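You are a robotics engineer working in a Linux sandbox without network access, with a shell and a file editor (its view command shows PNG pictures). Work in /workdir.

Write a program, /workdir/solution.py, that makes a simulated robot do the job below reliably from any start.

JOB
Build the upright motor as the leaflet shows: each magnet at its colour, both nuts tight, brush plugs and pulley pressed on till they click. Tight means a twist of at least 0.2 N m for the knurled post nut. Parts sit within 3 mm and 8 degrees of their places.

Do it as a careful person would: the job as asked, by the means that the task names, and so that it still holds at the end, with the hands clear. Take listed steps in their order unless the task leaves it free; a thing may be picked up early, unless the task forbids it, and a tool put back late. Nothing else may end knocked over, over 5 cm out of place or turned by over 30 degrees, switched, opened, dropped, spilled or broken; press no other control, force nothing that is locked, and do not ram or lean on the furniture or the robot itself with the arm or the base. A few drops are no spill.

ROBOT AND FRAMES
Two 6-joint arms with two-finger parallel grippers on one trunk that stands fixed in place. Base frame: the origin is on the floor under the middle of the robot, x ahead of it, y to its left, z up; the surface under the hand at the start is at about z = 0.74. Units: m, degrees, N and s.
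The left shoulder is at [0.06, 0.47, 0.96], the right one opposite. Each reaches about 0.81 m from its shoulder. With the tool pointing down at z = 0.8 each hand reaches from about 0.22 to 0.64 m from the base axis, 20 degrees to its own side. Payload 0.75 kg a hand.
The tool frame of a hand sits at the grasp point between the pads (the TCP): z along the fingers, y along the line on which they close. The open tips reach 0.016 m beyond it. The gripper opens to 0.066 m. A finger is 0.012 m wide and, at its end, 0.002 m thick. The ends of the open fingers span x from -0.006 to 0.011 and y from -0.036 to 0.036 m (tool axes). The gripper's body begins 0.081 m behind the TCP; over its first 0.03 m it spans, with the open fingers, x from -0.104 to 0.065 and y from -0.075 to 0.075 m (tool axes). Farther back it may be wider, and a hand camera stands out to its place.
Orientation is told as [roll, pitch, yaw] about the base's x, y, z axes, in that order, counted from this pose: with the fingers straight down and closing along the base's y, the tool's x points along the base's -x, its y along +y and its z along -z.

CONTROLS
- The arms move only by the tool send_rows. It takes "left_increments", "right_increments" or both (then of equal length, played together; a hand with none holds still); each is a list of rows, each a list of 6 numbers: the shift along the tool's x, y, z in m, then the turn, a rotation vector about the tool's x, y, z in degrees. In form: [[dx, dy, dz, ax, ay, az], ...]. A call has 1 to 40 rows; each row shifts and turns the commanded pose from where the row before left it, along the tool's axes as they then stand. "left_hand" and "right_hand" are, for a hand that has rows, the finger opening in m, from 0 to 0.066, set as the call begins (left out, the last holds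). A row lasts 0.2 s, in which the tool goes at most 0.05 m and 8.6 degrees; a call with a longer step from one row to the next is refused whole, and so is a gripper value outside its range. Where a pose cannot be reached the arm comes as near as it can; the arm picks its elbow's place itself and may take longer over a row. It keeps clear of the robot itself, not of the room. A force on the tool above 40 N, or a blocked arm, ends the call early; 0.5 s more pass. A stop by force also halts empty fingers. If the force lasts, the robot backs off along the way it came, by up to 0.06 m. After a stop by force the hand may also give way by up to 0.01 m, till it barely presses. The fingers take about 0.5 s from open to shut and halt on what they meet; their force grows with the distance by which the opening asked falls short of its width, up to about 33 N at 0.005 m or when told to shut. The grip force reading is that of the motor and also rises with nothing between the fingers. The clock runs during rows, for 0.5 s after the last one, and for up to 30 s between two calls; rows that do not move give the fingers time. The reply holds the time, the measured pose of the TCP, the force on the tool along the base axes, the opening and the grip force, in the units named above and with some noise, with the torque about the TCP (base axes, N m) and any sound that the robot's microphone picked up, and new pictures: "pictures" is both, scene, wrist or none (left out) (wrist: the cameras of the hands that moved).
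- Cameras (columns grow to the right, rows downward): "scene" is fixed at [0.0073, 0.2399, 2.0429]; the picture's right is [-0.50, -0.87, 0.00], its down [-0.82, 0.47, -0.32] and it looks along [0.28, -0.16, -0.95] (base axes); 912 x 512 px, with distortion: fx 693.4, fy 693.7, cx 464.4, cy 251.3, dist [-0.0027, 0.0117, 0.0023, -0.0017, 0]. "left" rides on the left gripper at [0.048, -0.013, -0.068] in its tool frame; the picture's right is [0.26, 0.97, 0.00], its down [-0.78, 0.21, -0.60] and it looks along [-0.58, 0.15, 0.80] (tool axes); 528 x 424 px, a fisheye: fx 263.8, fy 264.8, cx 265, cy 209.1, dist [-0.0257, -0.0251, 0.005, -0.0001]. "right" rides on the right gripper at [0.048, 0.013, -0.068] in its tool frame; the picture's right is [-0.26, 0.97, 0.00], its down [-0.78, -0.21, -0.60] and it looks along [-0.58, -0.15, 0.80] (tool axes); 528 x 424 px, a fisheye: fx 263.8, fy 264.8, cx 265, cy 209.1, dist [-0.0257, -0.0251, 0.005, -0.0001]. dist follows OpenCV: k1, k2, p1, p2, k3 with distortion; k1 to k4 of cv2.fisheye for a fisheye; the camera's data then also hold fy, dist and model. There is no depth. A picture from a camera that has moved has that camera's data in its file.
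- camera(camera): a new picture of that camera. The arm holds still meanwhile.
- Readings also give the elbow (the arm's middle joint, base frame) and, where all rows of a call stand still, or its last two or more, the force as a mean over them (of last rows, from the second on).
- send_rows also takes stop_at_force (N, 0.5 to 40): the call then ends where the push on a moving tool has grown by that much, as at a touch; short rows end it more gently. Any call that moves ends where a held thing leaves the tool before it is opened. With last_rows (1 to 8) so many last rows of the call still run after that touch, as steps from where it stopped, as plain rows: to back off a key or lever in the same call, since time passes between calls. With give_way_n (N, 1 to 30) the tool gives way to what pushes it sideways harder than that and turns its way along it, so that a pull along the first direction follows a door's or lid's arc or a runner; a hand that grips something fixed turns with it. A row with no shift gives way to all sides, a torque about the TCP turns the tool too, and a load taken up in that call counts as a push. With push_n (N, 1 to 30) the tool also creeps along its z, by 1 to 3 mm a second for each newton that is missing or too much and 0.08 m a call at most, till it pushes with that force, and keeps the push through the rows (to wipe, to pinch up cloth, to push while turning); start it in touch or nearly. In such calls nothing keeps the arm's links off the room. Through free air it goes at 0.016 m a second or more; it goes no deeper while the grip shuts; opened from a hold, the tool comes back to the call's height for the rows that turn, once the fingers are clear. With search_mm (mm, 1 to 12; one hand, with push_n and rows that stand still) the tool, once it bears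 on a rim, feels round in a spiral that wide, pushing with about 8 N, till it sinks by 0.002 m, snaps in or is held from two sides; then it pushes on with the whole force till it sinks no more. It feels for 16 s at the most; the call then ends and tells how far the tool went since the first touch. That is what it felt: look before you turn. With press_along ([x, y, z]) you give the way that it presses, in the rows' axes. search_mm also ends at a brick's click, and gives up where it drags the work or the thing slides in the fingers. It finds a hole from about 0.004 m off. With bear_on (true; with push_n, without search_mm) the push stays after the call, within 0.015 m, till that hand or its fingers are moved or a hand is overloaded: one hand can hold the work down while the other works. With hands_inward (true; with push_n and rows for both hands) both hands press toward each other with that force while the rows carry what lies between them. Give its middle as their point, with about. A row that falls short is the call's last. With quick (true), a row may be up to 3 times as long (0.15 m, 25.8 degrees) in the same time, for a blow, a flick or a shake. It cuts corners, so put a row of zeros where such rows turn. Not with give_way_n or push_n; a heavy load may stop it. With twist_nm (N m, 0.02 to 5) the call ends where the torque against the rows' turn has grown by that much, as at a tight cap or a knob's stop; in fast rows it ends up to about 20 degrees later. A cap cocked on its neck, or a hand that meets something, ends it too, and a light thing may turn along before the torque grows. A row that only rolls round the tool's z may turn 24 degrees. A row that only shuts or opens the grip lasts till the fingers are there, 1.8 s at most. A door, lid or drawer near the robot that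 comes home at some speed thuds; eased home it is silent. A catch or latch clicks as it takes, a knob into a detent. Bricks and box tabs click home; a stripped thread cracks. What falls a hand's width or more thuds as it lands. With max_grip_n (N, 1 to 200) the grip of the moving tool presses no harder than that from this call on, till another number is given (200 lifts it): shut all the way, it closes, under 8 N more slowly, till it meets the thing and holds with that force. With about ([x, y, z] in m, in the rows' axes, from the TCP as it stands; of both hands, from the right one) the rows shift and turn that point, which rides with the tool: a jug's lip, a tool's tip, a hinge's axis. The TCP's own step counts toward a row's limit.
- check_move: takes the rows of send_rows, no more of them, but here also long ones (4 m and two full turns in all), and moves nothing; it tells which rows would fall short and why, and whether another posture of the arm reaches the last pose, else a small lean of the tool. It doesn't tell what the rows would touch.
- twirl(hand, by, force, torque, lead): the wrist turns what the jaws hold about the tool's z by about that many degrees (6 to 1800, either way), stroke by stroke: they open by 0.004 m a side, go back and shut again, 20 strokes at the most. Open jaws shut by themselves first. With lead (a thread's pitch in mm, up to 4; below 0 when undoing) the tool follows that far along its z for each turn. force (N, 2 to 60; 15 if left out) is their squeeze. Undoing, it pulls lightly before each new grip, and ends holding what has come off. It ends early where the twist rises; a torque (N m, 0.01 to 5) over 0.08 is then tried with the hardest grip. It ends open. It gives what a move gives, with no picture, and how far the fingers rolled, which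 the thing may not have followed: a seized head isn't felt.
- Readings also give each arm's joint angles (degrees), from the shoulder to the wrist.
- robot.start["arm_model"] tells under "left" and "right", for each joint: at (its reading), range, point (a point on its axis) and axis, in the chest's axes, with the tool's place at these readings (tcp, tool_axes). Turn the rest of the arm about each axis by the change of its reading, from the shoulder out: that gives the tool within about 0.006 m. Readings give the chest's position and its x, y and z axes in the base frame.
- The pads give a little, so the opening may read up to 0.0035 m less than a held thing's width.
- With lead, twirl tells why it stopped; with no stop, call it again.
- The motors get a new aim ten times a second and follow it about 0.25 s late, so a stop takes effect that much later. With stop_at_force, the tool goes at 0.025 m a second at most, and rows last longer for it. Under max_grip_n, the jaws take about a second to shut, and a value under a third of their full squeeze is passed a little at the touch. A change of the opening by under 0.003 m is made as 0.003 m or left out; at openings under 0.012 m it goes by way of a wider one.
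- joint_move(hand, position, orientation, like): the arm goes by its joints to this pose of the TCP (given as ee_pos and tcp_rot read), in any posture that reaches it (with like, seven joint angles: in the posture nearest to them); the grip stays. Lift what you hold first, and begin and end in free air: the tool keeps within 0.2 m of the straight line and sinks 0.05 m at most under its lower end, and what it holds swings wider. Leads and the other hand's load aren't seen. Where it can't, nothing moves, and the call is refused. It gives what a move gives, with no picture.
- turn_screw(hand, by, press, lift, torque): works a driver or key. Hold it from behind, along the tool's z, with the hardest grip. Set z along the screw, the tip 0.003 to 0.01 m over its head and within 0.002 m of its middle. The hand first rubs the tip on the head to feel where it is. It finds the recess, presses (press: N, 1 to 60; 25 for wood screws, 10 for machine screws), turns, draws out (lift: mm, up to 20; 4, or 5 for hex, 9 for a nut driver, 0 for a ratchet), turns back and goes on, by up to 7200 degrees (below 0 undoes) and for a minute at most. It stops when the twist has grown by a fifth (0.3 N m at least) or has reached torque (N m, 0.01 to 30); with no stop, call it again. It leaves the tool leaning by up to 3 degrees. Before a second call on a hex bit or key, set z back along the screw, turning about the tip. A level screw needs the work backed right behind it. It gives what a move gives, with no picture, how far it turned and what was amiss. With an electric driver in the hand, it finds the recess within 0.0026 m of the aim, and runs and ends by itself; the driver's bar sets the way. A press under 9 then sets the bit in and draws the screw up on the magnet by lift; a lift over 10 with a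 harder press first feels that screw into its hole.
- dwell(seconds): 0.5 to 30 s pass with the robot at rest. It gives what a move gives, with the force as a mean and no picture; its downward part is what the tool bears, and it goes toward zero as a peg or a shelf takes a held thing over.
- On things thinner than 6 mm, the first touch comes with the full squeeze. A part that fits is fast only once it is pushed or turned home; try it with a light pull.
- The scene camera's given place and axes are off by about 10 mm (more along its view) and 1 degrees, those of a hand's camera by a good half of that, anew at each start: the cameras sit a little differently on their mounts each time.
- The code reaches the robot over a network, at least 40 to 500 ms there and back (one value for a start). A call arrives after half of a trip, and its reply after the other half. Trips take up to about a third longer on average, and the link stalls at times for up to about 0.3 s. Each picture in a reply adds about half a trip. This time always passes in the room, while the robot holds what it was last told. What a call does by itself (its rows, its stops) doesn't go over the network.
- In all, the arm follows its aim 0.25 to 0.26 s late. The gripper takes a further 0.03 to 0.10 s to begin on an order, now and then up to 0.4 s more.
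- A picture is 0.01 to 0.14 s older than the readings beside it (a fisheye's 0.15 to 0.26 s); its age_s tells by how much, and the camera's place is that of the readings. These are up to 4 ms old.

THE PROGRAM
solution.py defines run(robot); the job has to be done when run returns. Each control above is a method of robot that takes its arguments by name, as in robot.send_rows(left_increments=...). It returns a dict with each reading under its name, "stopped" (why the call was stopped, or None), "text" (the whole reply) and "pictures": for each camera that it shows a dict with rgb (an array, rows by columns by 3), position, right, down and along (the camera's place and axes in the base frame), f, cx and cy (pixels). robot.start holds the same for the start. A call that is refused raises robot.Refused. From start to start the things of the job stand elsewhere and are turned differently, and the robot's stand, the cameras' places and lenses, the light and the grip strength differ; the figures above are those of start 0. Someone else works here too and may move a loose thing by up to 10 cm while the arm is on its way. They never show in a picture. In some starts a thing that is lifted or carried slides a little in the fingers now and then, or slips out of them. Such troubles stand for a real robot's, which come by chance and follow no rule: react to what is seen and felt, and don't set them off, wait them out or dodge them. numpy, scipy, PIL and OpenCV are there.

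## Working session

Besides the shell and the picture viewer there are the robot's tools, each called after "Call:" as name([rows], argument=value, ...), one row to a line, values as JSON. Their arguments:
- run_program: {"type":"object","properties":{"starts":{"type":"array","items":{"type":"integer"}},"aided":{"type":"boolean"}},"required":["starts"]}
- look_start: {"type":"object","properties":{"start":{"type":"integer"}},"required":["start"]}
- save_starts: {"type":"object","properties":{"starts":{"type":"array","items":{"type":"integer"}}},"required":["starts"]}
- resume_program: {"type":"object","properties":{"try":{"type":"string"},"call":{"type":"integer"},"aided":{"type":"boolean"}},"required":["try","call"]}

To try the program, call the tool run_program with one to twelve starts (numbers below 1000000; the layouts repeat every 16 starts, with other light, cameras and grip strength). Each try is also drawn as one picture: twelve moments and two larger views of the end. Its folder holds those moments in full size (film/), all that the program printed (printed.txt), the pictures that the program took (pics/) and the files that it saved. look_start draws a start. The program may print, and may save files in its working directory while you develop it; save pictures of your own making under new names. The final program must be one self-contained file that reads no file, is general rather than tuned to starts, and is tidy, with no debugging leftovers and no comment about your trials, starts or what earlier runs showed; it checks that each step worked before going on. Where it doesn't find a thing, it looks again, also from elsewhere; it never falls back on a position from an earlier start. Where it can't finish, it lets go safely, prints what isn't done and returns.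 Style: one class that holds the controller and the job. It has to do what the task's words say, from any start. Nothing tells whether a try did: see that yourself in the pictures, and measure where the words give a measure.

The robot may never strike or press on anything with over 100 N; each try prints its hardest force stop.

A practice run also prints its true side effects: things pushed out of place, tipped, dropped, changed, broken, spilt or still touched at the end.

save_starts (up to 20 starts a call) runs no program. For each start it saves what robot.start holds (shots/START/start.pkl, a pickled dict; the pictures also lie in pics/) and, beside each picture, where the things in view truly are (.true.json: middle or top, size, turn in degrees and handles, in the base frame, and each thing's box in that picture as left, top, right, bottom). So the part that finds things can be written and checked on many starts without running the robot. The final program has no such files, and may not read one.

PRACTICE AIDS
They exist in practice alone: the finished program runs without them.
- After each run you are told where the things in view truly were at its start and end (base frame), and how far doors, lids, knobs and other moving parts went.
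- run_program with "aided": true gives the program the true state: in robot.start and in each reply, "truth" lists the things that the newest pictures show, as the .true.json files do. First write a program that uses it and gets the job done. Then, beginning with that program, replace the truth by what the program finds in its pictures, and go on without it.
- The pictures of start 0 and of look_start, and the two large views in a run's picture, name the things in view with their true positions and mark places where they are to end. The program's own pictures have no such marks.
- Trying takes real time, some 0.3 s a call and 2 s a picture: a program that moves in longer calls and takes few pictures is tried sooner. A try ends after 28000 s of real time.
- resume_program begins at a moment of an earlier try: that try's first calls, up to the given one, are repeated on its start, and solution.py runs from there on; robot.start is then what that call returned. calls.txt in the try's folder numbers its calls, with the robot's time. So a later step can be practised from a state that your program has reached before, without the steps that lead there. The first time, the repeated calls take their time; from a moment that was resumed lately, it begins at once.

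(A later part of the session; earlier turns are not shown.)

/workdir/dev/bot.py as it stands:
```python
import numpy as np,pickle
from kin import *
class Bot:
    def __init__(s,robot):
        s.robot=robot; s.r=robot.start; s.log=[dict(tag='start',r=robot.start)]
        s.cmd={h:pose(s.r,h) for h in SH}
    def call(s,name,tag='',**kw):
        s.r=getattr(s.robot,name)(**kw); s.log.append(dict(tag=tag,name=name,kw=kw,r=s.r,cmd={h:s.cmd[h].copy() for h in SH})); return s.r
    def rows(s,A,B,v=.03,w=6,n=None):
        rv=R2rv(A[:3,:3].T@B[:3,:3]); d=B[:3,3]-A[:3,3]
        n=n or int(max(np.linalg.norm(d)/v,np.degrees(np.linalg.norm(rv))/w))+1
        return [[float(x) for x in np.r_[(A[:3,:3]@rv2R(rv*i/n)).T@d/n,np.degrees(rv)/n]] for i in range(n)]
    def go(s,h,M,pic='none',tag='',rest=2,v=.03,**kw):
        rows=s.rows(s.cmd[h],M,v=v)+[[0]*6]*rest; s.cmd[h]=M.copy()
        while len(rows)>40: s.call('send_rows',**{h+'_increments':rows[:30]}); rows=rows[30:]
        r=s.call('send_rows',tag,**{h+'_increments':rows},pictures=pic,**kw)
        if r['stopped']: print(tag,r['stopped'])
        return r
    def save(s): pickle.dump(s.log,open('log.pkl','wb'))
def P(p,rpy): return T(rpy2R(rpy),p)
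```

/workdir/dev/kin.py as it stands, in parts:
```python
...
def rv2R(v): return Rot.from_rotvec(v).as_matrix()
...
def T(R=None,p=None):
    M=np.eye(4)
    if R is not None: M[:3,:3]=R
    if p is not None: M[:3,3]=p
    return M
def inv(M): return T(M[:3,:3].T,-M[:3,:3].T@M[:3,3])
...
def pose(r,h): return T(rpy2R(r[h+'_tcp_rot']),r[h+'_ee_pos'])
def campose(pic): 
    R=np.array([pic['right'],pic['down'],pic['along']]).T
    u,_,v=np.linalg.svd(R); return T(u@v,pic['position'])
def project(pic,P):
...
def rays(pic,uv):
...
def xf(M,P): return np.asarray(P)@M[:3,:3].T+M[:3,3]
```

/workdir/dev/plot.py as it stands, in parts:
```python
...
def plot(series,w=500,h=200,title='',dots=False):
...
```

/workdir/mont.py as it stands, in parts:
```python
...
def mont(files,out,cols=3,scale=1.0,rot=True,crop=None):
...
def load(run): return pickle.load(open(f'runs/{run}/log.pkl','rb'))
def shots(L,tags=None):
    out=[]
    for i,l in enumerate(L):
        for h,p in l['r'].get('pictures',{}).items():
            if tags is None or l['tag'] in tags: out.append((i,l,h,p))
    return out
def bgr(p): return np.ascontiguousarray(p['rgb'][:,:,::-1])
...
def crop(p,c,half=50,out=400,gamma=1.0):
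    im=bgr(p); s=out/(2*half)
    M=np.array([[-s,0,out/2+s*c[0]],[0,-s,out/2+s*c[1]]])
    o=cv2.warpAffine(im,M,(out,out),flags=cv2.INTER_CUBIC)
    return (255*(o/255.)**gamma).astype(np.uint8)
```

View /workdir/v/a.png

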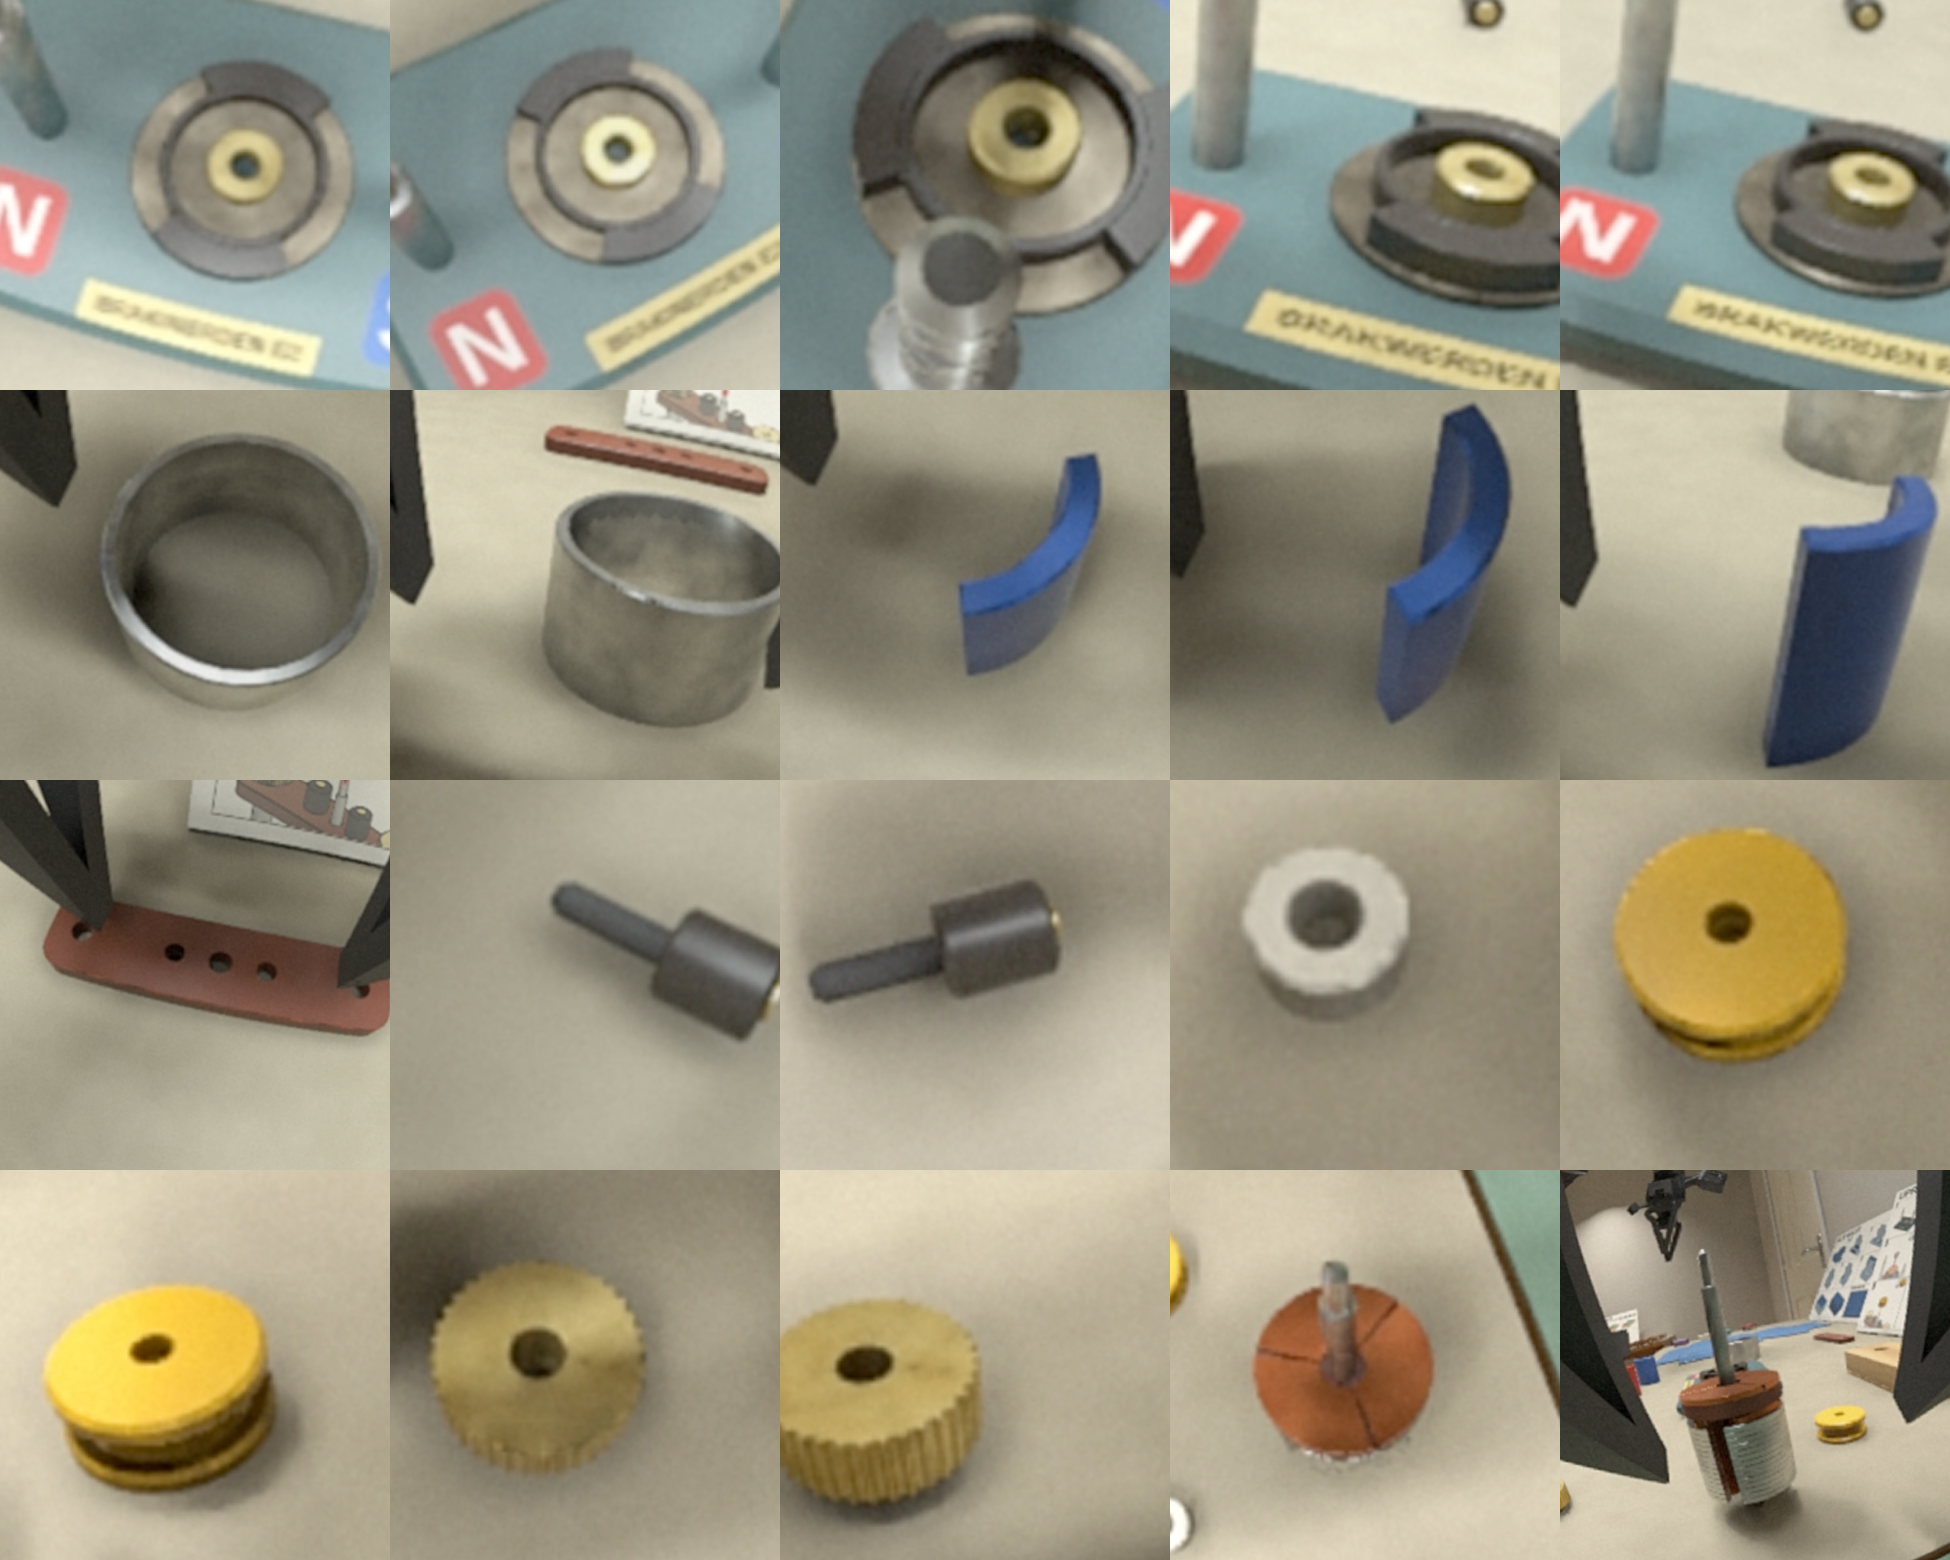

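```bash
cd /workdir; python3 -c "
from mont import *
L=load('005_start0')
def pic(i): return list(L[i]['r']['pictures'].values())[-1]
mont([bgr(pic(i)) for i in (70,71,63,67,76,82)],'v/a.png',3,1.25)
"
```

```text
(no output)
```

View /workdir/v/a.png

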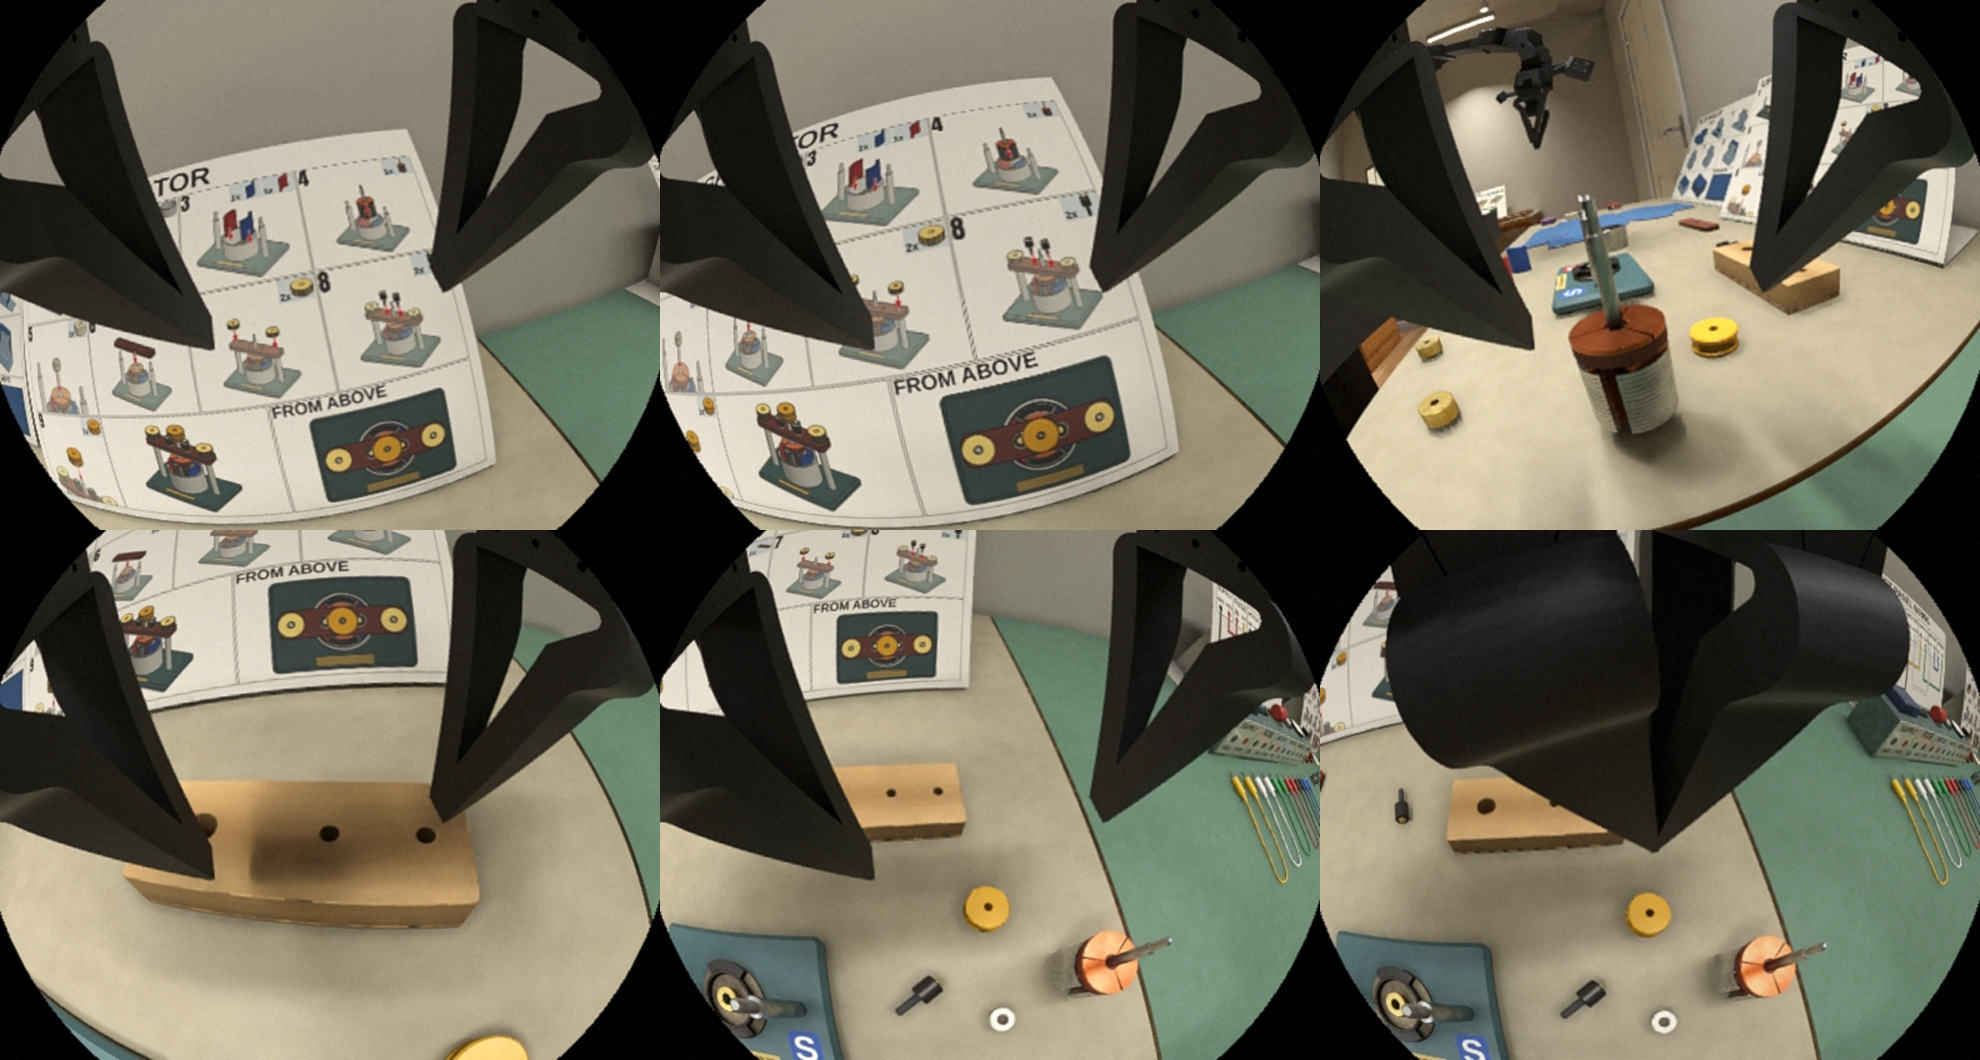

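```bash
cd /workdir
python3 -c "
from mont import *
L=load('005_start0')
def pic(i): return list(L[i]['r']['pictures'].values())[-1]
print([L[i]['r']['right_gripper_width'] for i in range(76,83)])
ims=[]
for i in (76,78,80,81):
    im=cv2.resize((255*(bgr(pic(i))/255.)**.5).astype(np.uint8),None,fx=1.8,fy=1.8,interpolation=cv2.INTER_CUBIC)[230:]
    for x in range(0,528,50): cv2.putText(im,str(x),(int(x*1.8),10),0,.4,(0,0,255)); cv2.line(im,(int(x*1.8),0),(int(x*1.8),600),(0,255,255),1) if x%100==0 else 0
    for y in range(150,424,50): cv2.putText(im,str(y),(0,int(y*1.8)-230),0,.4,(0,0,255)); cv2.line(im,(0,int(y*1.8)-230),(1000,int(y*1.8)-230),(0,255,255),1) if y%100==0 else 0
    ims.append(im)
mont(ims,'v/a.png',2,1,False)
"
```

```text
[0.066, 0.0499, 0.0401, 0.03, 0.0199, 0.0101, 0.0]
```

View /workdir/v/a.png

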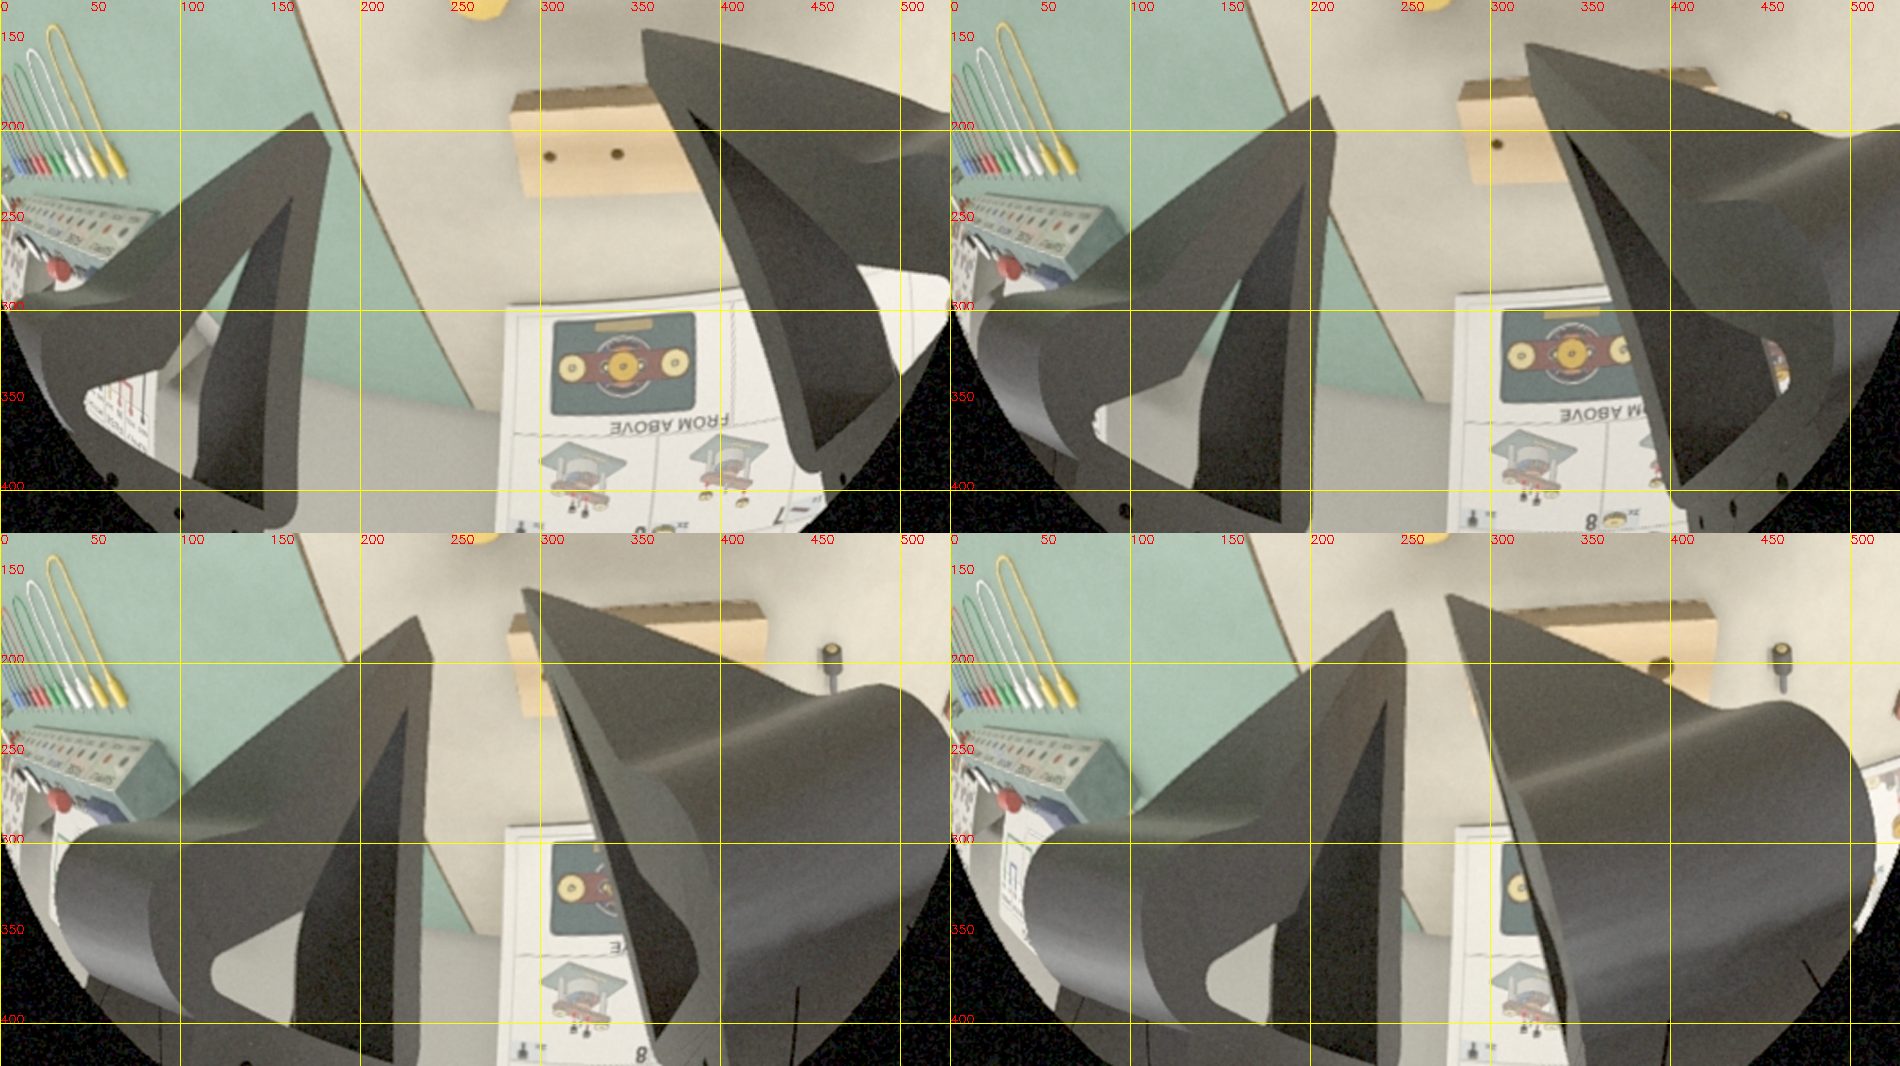

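```bash
cd /workdir; cat > /tmp/tri.py <<'EOF'
from mont import *
L=load('005_start0')
p=L[76]['r']['pictures']['right']; C=inv(pose(L[76]['r'],'right'))@campose(p)
W=[.066,.0401,.0199,.0101]; off=[(0,0),(950,0),(0,533),(950,533)]
def tri(name,obs):
    A=np.zeros((3,3));b=np.zeros(3);ls=[]
    for k,s,X,Y in obs:
        uv=((X-off[k][0]+.5)/1.8-.5,(Y-off[k][1]+230+.5)/1.8-.5)
        d=C[:3,:3]@rays(p,uv); o=C[:3,3]-np.array([0,s*W[k]/2,0])
        Pj=np.eye(3)-np.outer(d,d);A+=Pj;b+=Pj@o;ls.append((Pj,o))
    x=np.linalg.solve(A,b);print(name,(x*1e3).round(1),[round(np.linalg.norm(Pj@(x-o))*1e3,2) for Pj,o in ls])
tri('near-',[(0,-1,312,113),(1,-1,1320,96),(2,-1,417,616),(3,-1,1392,610)])
tri('near+',[(0,1,643,31),(1,1,1526,43),(2,1,523,589),(3,1,1447,594)])
tri('far-',[(0,-1,331,148),(1,-1,1336,135),(2,-1,433,657),(3,-1,1406,650)])
tri('far both',[(0,-1,331,148),(1,-1,1336,135),(2,-1,433,657),(3,-1,1406,650),(0,1,646,78),(1,1,1536,88)])
tri('apex-',[(0,-1,292,198),(1,-1,1304,184),(2,-1,407,707),(3,-1,1386,700)])
tri('apex+',[(0,1,689,109),(1,1,1564,127),(2,1,562,692)])
tri('bot-',[(0,-1,263,510),(1,-1,1281,523),(2,-1,393,1062),(3,-1,1377,1064)])
tri('bot+',[(0,1,816,451),(1,1,1682,487),(2,1,656,1040)])
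tri('kink in-',[(0,-1,135,303),(1,-1,1155,291),(2,-1,262,826),(3,-1,1258,822)])
tri('kink in+',[(1,1,1703,200),(2,1,618,766),(3,1,1513,786)])
tri('kink out-',[(0,-1,70,292),(1,-1,1060,283),(2,-1,163,815),(3,-1,1132,812)])
tri('kink out+',[(1,1,1833,137),(2,1,815,695),(3,1,1720,708)])
tri('faredge end-',[(0,-1,297,505),(1,-1,1310,520)])
tri('win kink-',[(0,-1,162,371),(1,-1,1183,375),(2,-1,303,911),(3,-1,1297,913)])
tri('bulge in-',[(0,-1,40,345),(1,-1,1040,335),(2,-1,150,905),(3,-1,1141,905)])
EOF
PYTHONPATH=. python3 /tmp/tri.py
```

```text
Traceback (most recent call last):
  File "/tmp/tri.py", line 1, in <module>
    from mont import *
  File "/workdir/mont.py", line 1, in <module>
    import cv2,numpy as np,sys
ModuleNotFoundError: No module named 'cv2'
```

```bash
cd /workdir; echo $PYTHONPATH; mv mont.py dev/; cat > py <<'EOF'
#!/bin/bash
export PYTHONPATH=$PYTHONPATH:/workdir/dev
export OMP_NUM_THREADS=1 OPENBLAS_NUM_THREADS=1
exec python3 "$@"
EOF
chmod +x py; ./py /tmp/tri.py
```

```text
near- [ 9.2  0.9 10.6] [np.float64(0.28), np.float64(0.21), np.float64(0.18), np.float64(0.13)]
near+ [ 9.7  1.4 11.1] [np.float64(0.07), np.float64(0.16), np.float64(0.12), np.float64(0.04)]
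far- [-0.2  0.9 10.7] [np.float64(0.1), np.float64(0.1), np.float64(0.08), np.float64(0.27)]
far both [ 0.2  1.2 10. ] [np.float64(0.17), np.float64(0.15), np.float64(0.14), np.float64(0.28), np.float64(0.36), np.float64(0.61)]
apex- [ 2.8 -1.1 -7.6] [np.float64(0.16), np.float64(0.14), np.float64(0.15), np.float64(0.13)]
apex+ [ 2.2  3.6 -7.7] [np.float64(1.28), np.float64(1.03), np.float64(2.31)]
bot- [-16.5  -6.2 -60.8] [np.float64(0.16), np.float64(0.08), np.float64(0.13), np.float64(0.11)]
bot+ [-15.7   8.8 -60.7] [np.float64(0.03), np.float64(0.16), np.float64(0.18)]
kink in- [ 18.5  -6.3 -42.7] [np.float64(0.67), np.float64(0.97), np.float64(0.55), np.float64(0.05)]
kink in+ [ 22.5   6.8 -45.6] [np.float64(0.2), np.float64(0.51), np.float64(0.51)]
kink out- [ 23.6 -17.5 -44.9] [np.float64(0.79), np.float64(0.34), np.float64(0.61), np.float64(0.59)]
kink out+ [ 20.1  26.3 -41. ] [np.float64(0.2), np.float64(0.18), np.float64(0.13)]
faredge end- [-26.3  -6.5 -57.9] [np.float64(0.58), np.float64(0.58)]
win kink- [ 11.8  -4.4 -48.9] [np.float64(0.35), np.float64(0.25), np.float64(0.23), np.float64(0.02)]
bulge in- [ 29.   -5.3 -57.4] [np.float64(0.66), np.float64(1.52), np.float64(0.64), np.float64(0.31)]
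```

```bash
cd /workdir; cat > dev/vis.py <<'EOF'
"""Model-based edge fitting. All lengths in mm."""
import numpy as np, cv2
from kin import *

def rod(r,z0,z1,at=(0,0),bore=0,arc=None,step=1.5,edges='tbl',w=1.):
    return dict(r=r,z=(z0,z1),at=np.array(at,float),bore=bore,arc=arc,step=step,edges=edges,w=w)
def slab(hx,hy,corner,z0,z1,at=(0,0),holes=(),step=3,edges='tbl',w=1.):
    return dict(r=np.hypot(hx,hy),half=np.array([hx,hy],float),corner=corner,z=(z0,z1),at=np.array(at,float),holes=holes,step=step,edges=edges,w=w)
def arc_pts(at,r,z,step,a0=0,a1=360,n=None):
    n=n or max(int(np.radians(a1-a0)*round(r)/step),3 if a1-a0<360 else 14)
    a=np.radians(a0+(a1-a0)*(np.arange(n)+.5)/n); c,s=np.cos(a),np.sin(a)
    return np.c_[at[0]+r*c,at[1]+r*s,np.full(n,float(z)),-s,c,0*a]
def line_pts(a,b,step,n=None):
    a,b=np.array(a,float),np.array(b,float); l=np.linalg.norm(b-a); n=n or max(int(round(l)/step),1)
    return np.c_[a+np.outer((np.arange(n)+.5)/n,b-a),np.tile((b-a)/(l+1e-9),(n,1))]
def rim(s,z,holes=True):
    at,st=s['at'],s['step']; out=[]
    if 'half' in s:
        c=s['corner']; hx,hy=s['half']
        for k,(sx,sy) in enumerate([(1,1),(-1,1),(-1,-1),(1,-1)]):
            if c>1: out.append(arc_pts(at+[sx*(hx-c),sy*(hy-c)],c,z,st,90*k,90*k+90))
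        for g in (1,-1):
            out.append(line_pts([at[0]+g*hx,at[1]-g*(hy-c),z],[at[0]+g*hx,at[1]+g*(hy-c),z],st))
            out.append(line_pts([at[0]+g*(hx-c),at[1]+g*hy,z],[at[0]-g*(hx-c),at[1]+g*hy,z],st))
        if holes: out+=[arc_pts((x,y),r,z,1.2) for x,y,r in s['holes']]
        return out
    a0,a1=s['arc'] or (0,360)
    out.append(arc_pts(at,s['r'],z,st,a0,a1))
    if s['bore'] and (holes or s['arc'] or s['bore']>10): out.append(arc_pts(at,s['bore'],z,st,a0,a1))
    for a in s['arc'] or ():
        d=np.array([np.cos(np.radians(a)),np.sin(np.radians(a))])
        out.append(line_pts([*(at+d*s['bore']),z],[*(at+d*s['r']),z],st))
    return out
def outline(body,eye):
    """edge samples: point, tangent, weight"""
    res=[]
    for s in body:
        out=[]; z0,z1=s['z']
        if 't' in s['edges']: out+=rim(s,z1)
        if 'b' in s['edges']: out+=rim(s,z0,False)
        if 'l' in s['edges']:
            up=lambda p: line_pts([*p,z0],[*p,z1],s['step'])
            if 'half' in s:
                cs=[(s['at']+(s['half']-s['corner'])*g,s['corner'],np.degrees(np.arctan2(g[1],g[0])),45) for g in np.array([(1,1),(-1,1),(-1,-1),(1,-1)])]
            else:
                a0,a1=s['arc'] or (0,360); cs=[(s['at'],s['r'],(a0+a1)/2,(a1-a0)/2)]
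                for a in s['arc'] or ():
                    out+=[up(s['at']+r*np.array([np.cos(np.radians(a)),np.sin(np.radians(a))])) for r in (s['bore'],s['r'])]
            for c,r,mid,span in cs:
                d=eye[:2]-c; D=np.hypot(*d)
                if D>r*1.05:
                    for g in (1,-1):
                        a=np.arctan2(d[1],d[0])+g*np.arccos(r/D)
                        if abs((np.degrees(a)-mid+180)%360-180)<=span: out.append(up(c+r*np.array([np.cos(a),np.sin(a)])))
        if out: e=np.vstack(out); res.append(np.c_[e,np.full(len(e),s['w'])])
    return np.vstack(res)
def hidden(body,P,eye,pad=-.15):
    """which points have a solid of the body between them and the eye"""
    hid=np.zeros(len(P),bool); D=eye-P; dz=np.where(np.abs(D[:,2])<1e-6,1e-6,D[:,2]); a=(D[:,:2]**2).sum(1)+1e-9
    for s in body:
        z0,z1=s['z'][0]-pad,s['z'][1]+pad
        if s['z'][1]-s['z'][0]<.35: continue
        O=P[:,:2]-s['at']; b=(O*D[:,:2]).sum(1); disc=b*b-a*((O*O).sum(1)-(s['r']+pad)**2); rt=np.sqrt(np.maximum(disc,0))
        ta,tb=(z0-P[:,2])/dz,(z1-P[:,2])/dz
        t0=np.maximum(np.maximum((-b-rt)/a,np.minimum(ta,tb)),0); t1=np.minimum(np.minimum((-b+rt)/a,np.maximum(ta,tb)),1)
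        i=np.flatnonzero((disc>0)&(t1>t0)&~hid)
        if not len(i): continue
        Q=O[i,None]+(t0[i,None]+(t1-t0)[i,None]*np.linspace(.01,.99,14))[...,None]*D[i,None,:2]
        if 'half' in s:
            ins=np.linalg.norm(np.maximum(np.abs(Q)-s['half']+s['corner'],0),axis=-1)<s['corner']+pad
            for x,y,r in s['holes']: ins&=np.hypot(Q[...,0]+s['at'][0]-x,Q[...,1]+s['at'][1]-y)>r-pad
        else:
            ins=np.hypot(Q[...,0],Q[...,1])>(s['bore']-pad if s['bore'] else -1)
            if s['arc']:
                a0,a1=s['arc']; ins&=np.abs((np.degrees(np.arctan2(Q[...,1],Q[...,0]))-(a0+a1)/2+180)%360-180)<(a1-a0)/2+np.degrees(pad/s['r'])
        hid[i]=ins.any(1)
    return hid
def prep(pic):
    if 'img' not in pic: pic['img']=cv2.GaussianBlur(pic['rgb'].astype(np.float32),(0,0),.6)
    return pic['img']
def sample(img,uv):
    sh=uv.shape[:-1]; m=uv.reshape(len(uv),-1,2).astype(np.float32)
    return cv2.remap(img,m[...,0],m[...,1],cv2.INTER_LINEAR,borderMode=cv2.BORDER_REPLICATE).reshape(*sh,-1)
def in_frame(pic,uv,margin=4):
    h,w=pic['rgb'].shape[:2]
    ok=(uv[...,0]>margin)&(uv[...,1]>margin)&(uv[...,0]<w-1-margin)&(uv[...,1]<h-1-margin)
    if pic['model']=='fisheye': ok&=np.hypot(uv[...,0]-pic['cx'],uv[...,1]-pic['cy'])<262-margin
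    return ok
def proj_edges(pic,M,E):
    Pc=xf(M,E[:,:3]); uv=project(pic,Pc); t=project(pic,Pc+.05*E[:,3:6]@M[:3,:3].T)-uv
    ln=np.linalg.norm(t,axis=1,keepdims=True)+1e-9; t/=ln
    return Pc,uv,np.c_[t[:,1],-t[:,0]],ln[:,0]/.05
def find_edges(pic,uv,n,reach,floor=3.):
    """offset along the normal of the best edge near each sample, and its strength"""
    s=np.arange(-reach-1.5,reach+1.51,.5); t=np.c_[-n[:,1],n[:,0]]
    pr=sum(sample(prep(pic),uv[:,None]+s[None,:,None]*n[:,None]+k*t[:,None]) for k in (-1,0,1))/3
    g=np.linalg.norm(pr[:,4:]-pr[:,:-4],axis=-1)/2; s=s[2:-2]
    c=g[:,1:-1]; peak=(c>=g[:,:-2])&(c>g[:,2:])&(c>floor)
    sc=np.where(peak,np.minimum(c,30)**.7*np.exp(-.5*(s[1:-1]/(.7*reach))**2),0)
    k=sc.argmax(1)+1; i=np.arange(len(k)); a,b,c=g[i,k-1],g[i,k],g[i,k+1]
    return s[k]+np.clip(.25*(a-c)/np.minimum(a-2*b+c,-1e-6),-.25,.25),np.where(sc.max(1)>0,b,0)
def draw(pic,uv,im=None,col=(0,255,0),s=2):
    if im is None: im=cv2.resize((255*(pic['rgb'][:,:,::-1]/255.)**.8).astype(np.uint8),None,fx=s,fy=s,interpolation=cv2.INTER_CUBIC)
    for u in uv: 
        if abs(u).max()<3000: cv2.circle(im,(int((u[0]+.5)*s*4-2),int((u[1]+.5)*s*4-2)),3,col,-1,cv2.LINE_8,2)
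    return im
EOF
cat > /tmp/f1.py <<'EOF'
from mont import *; from vis import *
from scipy.optimize import least_squares
L=load('005_start0')
# hand picks in the 1.25x, 180deg-turned montage: N, S, yellow label, bush hole, post N top, post S top, post N base, post S base
picks={3:(0,0,[(276,354),(428,391),(347,393),(364,327),(268,235),None,(288,316),None]),
6:(660,0,[(1027,395),(1056,267),(1063,331),(1008,306),None,(1045,170),None,(1026,256)]),
11:(1320,0,[(1706,455),(1746,258),(1759,353),(1673,316),(1652,365),(1732,88),None,(1697,243)]),
12:(0,530,[(399,982),(438,762),None,None,(353,822),(422,570),None,(384,745)]),
15:(660,530,[(931,822),None,(1035,868),(1056,795),(968,618),None,(954,791),None]),
16:(1320,530,[(1603,885),(1798,927),(1698,923),(1711,863),(1643,697),None,(1622,858),None])}
def pts(g): 
    lx,ly,yx,zt,zb,py=g
    return np.array([(lx,ly,zt),(lx,-ly,zt),(yx,0,zt),(0,0,zb),(0,py,92),(0,-py,92),(0,py,zt),(0,-py,zt)])
ids=list(picks); C0={}
for i in ids:
    p=L[i]['r']['pictures']['left']; C=campose(p); C[:3,3]=(C[:3,3]-[.4,.06,.74])*1e3; C0[i]=C
def res(x):
    r=[]
    for k,i in enumerate(ids):
        p=L[i]['r']['pictures']['left']; d=x[6+6*k:12+6*k]; C=C0[i]@T(rv2R(d[3:]/100),d[:3])
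        uv=project(p,xf(inv(C),pts(x[:6]))); ox,oy,pk=picks[i]
        for u,q in zip(uv,pk):
            if q: r+=list(u-[527-((q[0]-ox+.5)/1.25-.5),423-((q[1]-oy+.5)/1.25-.5)])
        r+=list(d/20)
    return np.array(r+[(x[3]-14)*.3])
s=least_squares(res,np.r_[-27,48,-36,14,22,46,np.zeros(6*len(ids))]); print(s.x[:6].round(1),np.abs(s.fun).max(),s.fun.std()); print(s.x[6:].reshape(-1,6).round(1))
EOF
./py /tmp/f1.py
```

```text
[-24.9  44.7 -36.2  14.4  24.3  44.8] 2.1565858986642183 0.673851278419854
[[12.2  7.9  0.6  6.5 -0.1 -1.5]
 [ 8.5  5.1 -5.3  5.5 -1.9 -5.8]
 [12.5 -3.9 -6.9  1.2 -3.6 -6.1]
 [12.5 -3.4 -7.5  1.7 -3.5 -6. ]
 [ 9.5  6.8  5.3  3.7  6.  -1.6]
 [16.2 -0.3  9.4  0.2  2.5 -2.1]]
```

```bash
cd /workdir; cat > dev/geofit.py <<'EOF'
from mont import *; from vis import *
from scipy.optimize import least_squares
def finger_mask(pic):
    g=cv2.GaussianBlur(pic['rgb'].max(2),(0,0),1.); m=(g<75).astype(np.uint8)
    m=cv2.morphologyEx(m,cv2.MORPH_OPEN,np.ones((3,3)))
    n,lab=cv2.connectedComponents(m); keep=np.isin(lab,[lab[-1,0],lab[-1,-1],lab[0,0]])&(m>0)
    return cv2.dilate(keep.astype(np.uint8),np.ones((9,9)))>0
def geofit(model,g,free,views,reaches=(5,3,2,2),sig=2.,verbose=True):
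    """views: list of [pic, M cam<-body]; refines dims g[free] and the poses"""
    masks=[finger_mask(p) for p,_ in views]; g0=dict(g)
    for reach in reaches:
        obs=[]
        for (p,M),mk in zip(views,masks):
            eye=inv(M)[:3,3]; b=model(g); E=outline(b,eye); Pc,uv,n,sc=proj_edges(p,M,E)
            ok=in_frame(p,uv)&~hidden(b,E[:,:3],eye); ok[ok]&=~mk[uv[ok,1].astype(int),uv[ok,0].astype(int)]
            i=np.flatnonzero(ok); d,st=find_edges(p,uv[i],n[i],reach); k=st>0; i,d,st=i[k],d[k],st[k]
            J=np.zeros((len(i),len(free)))
            for a,key in enumerate(free):
                for e in (.002,-.002):
                    E2=outline(model({**g,key:g[key]+e}),eye)
                    if len(E2)==len(E): J[:,a]=((project(p,xf(M,E2[i,:3]))-uv[i])*n[i]).sum(1)/e; break
            Jp=np.stack([((project(p,xf(M@T(rv2R(e[3:]),e[:3]),E[i,:3]))-uv[i])*n[i]).sum(1)/1e-4 for e in np.eye(6)*1e-4],1)
            obs.append((J,Jp,d,np.minimum(st,20)/20*E[i,6]*np.minimum(1,sc[i]/1.5)))
        nf=len(free); A=np.zeros((sum(len(o[2]) for o in obs),nf+6*len(views))); r=0
        for k,o in enumerate(obs): m=len(o[2]); A[r:r+m,:nf]=o[0]; A[r:r+m,nf+6*k:nf+6*k+6]=o[1]; r+=m
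        d=np.concatenate([o[2] for o in obs]); w0=np.concatenate([o[3] for o in obs]); x=np.zeros(A.shape[1])
        pr=np.r_[np.full(nf,1/sig**2),np.tile([.01]*3+[30]*3,len(views))]; b0=np.r_[[g0[k]-g[k] for k in free],np.zeros(6*len(views))]
        for c in (reach,reach/2,reach/3,reach/4):
            w=w0/(1+((d-A@x)/c)**2); H=A.T@(A*w[:,None])+np.diag(pr); x=np.linalg.solve(H,A.T@(w*d)+pr*b0)
        for a,key in enumerate(free): g[key]+=x[a]
        for k,v in enumerate(views): e=x[nf+6*k:nf+6*k+6]; v[1]=v[1]@T(rv2R(e[3:]),e[:3])
    if verbose: print('med res',np.median(np.abs(d-A@x)).round(3),{k:round(float(v),2) for k,v in g.items()})
def overlay(model,g,p,M,half=None,out=600):
    eye=inv(M)[:3,3]; b=model(g); E=outline(b,eye); uv=project(p,xf(M,E[:,:3])); uv=uv[~hidden(b,E[:,:3],eye)&in_frame(p,uv)]
    c=(uv.min(0)+uv.max(0))/2; half=half or (uv.max(0)-uv.min(0)).max()/2+8; im=crop(p,c,half,out,.75)
    for u in uv: cv2.circle(im,tuple(int(v) for v in (out/2-(u-c)*out/2/half)*4),4,(0,255,0),-1,cv2.LINE_8,2)
    return im
EOF
cat >> /tmp/f1.py <<'EOF'
from geofit import *
def foot(g):
    z=g['zt']; b=[slab(45,65,g['cr'],g['z0'],z,w=.5,edges='tl')]
    b+=[slab(g['lh'],g['lh'],g['lc'],z,z+.1,at=(g['lx'],s*g['ly']),edges='t',step=2) for s in (1,-1)]
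    b+=[slab(g['yh'],g['yw'],0,z,z+.1,at=(g['yx'],0),edges='t',step=2)]
    for s in (1,-1): b+=[rod(g['pr'],z,g['pz'],at=(0,s*g['py']),step=2),rod(g['sr'],g['pz'],g['sz'],at=(0,s*g['py']),edges='tl')]
    b+=[rod(g['dr'],z,g['dz'],edges='t'),rod(g['ro'],g['dz'],g['rz'],bore=g['ri'],edges='t'),rod(g['br'],g['dz'],g['bz'],bore=g['bb'],edges='tl')]
    b+=[rod(g['kr'],g['dz'],g['rz'],bore=g['ro'],arc=(a-g['ka'],a+g['ka']),edges='t') for a in (0,180)]
    return b
g=dict(zt=14.4,z0=3,cr=7,lh=10.5,lc=3,lx=-24.9,ly=44.7,yh=5.5,yw=25,yx=-36.2,pr=5,pz=73,py=44.8,sr=3,sz=91,dr=26,dz=16,ro=19.3,ri=17,rz=22,br=8,bz=24,bb=3.2,kr=25.5,ka=38)
views=[[L[i]['r']['pictures']['left'],inv(C0[i]@T(rv2R(s.x[9+6*k:12+6*k]/100),s.x[6+6*k:9+6*k]))] for k,i in enumerate(ids)]
geofit(foot,g,[k for k in g if k!='z0'],views,reaches=(5,4,3,2,2))
mont([overlay(foot,g,*v,out=650) for v in views],'v/a.png',3,1,False)
EOF
./py /tmp/f1.py | tail -1
```

```text
med res 0.346 {'zt': 12.83, 'z0': 3.0, 'cr': 2.68, 'lh': 11.44, 'lc': 6.14, 'lx': -25.9, 'ly': 47.31, 'yh': 4.8, 'yw': 27.03, 'yx': -38.34, 'pr': 5.04, 'pz': 75.81, 'py': 47.83, 'sr': 3.01, 'sz': 92.88, 'dr': 26.36, 'dz': 13.97, 'ro': 16.78, 'ri': 16.82, 'rz': 21.94, 'br': 8.1, 'bz': 22.92, 'bb': 3.48, 'kr': 25.51, 'ka': 38.07}
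```

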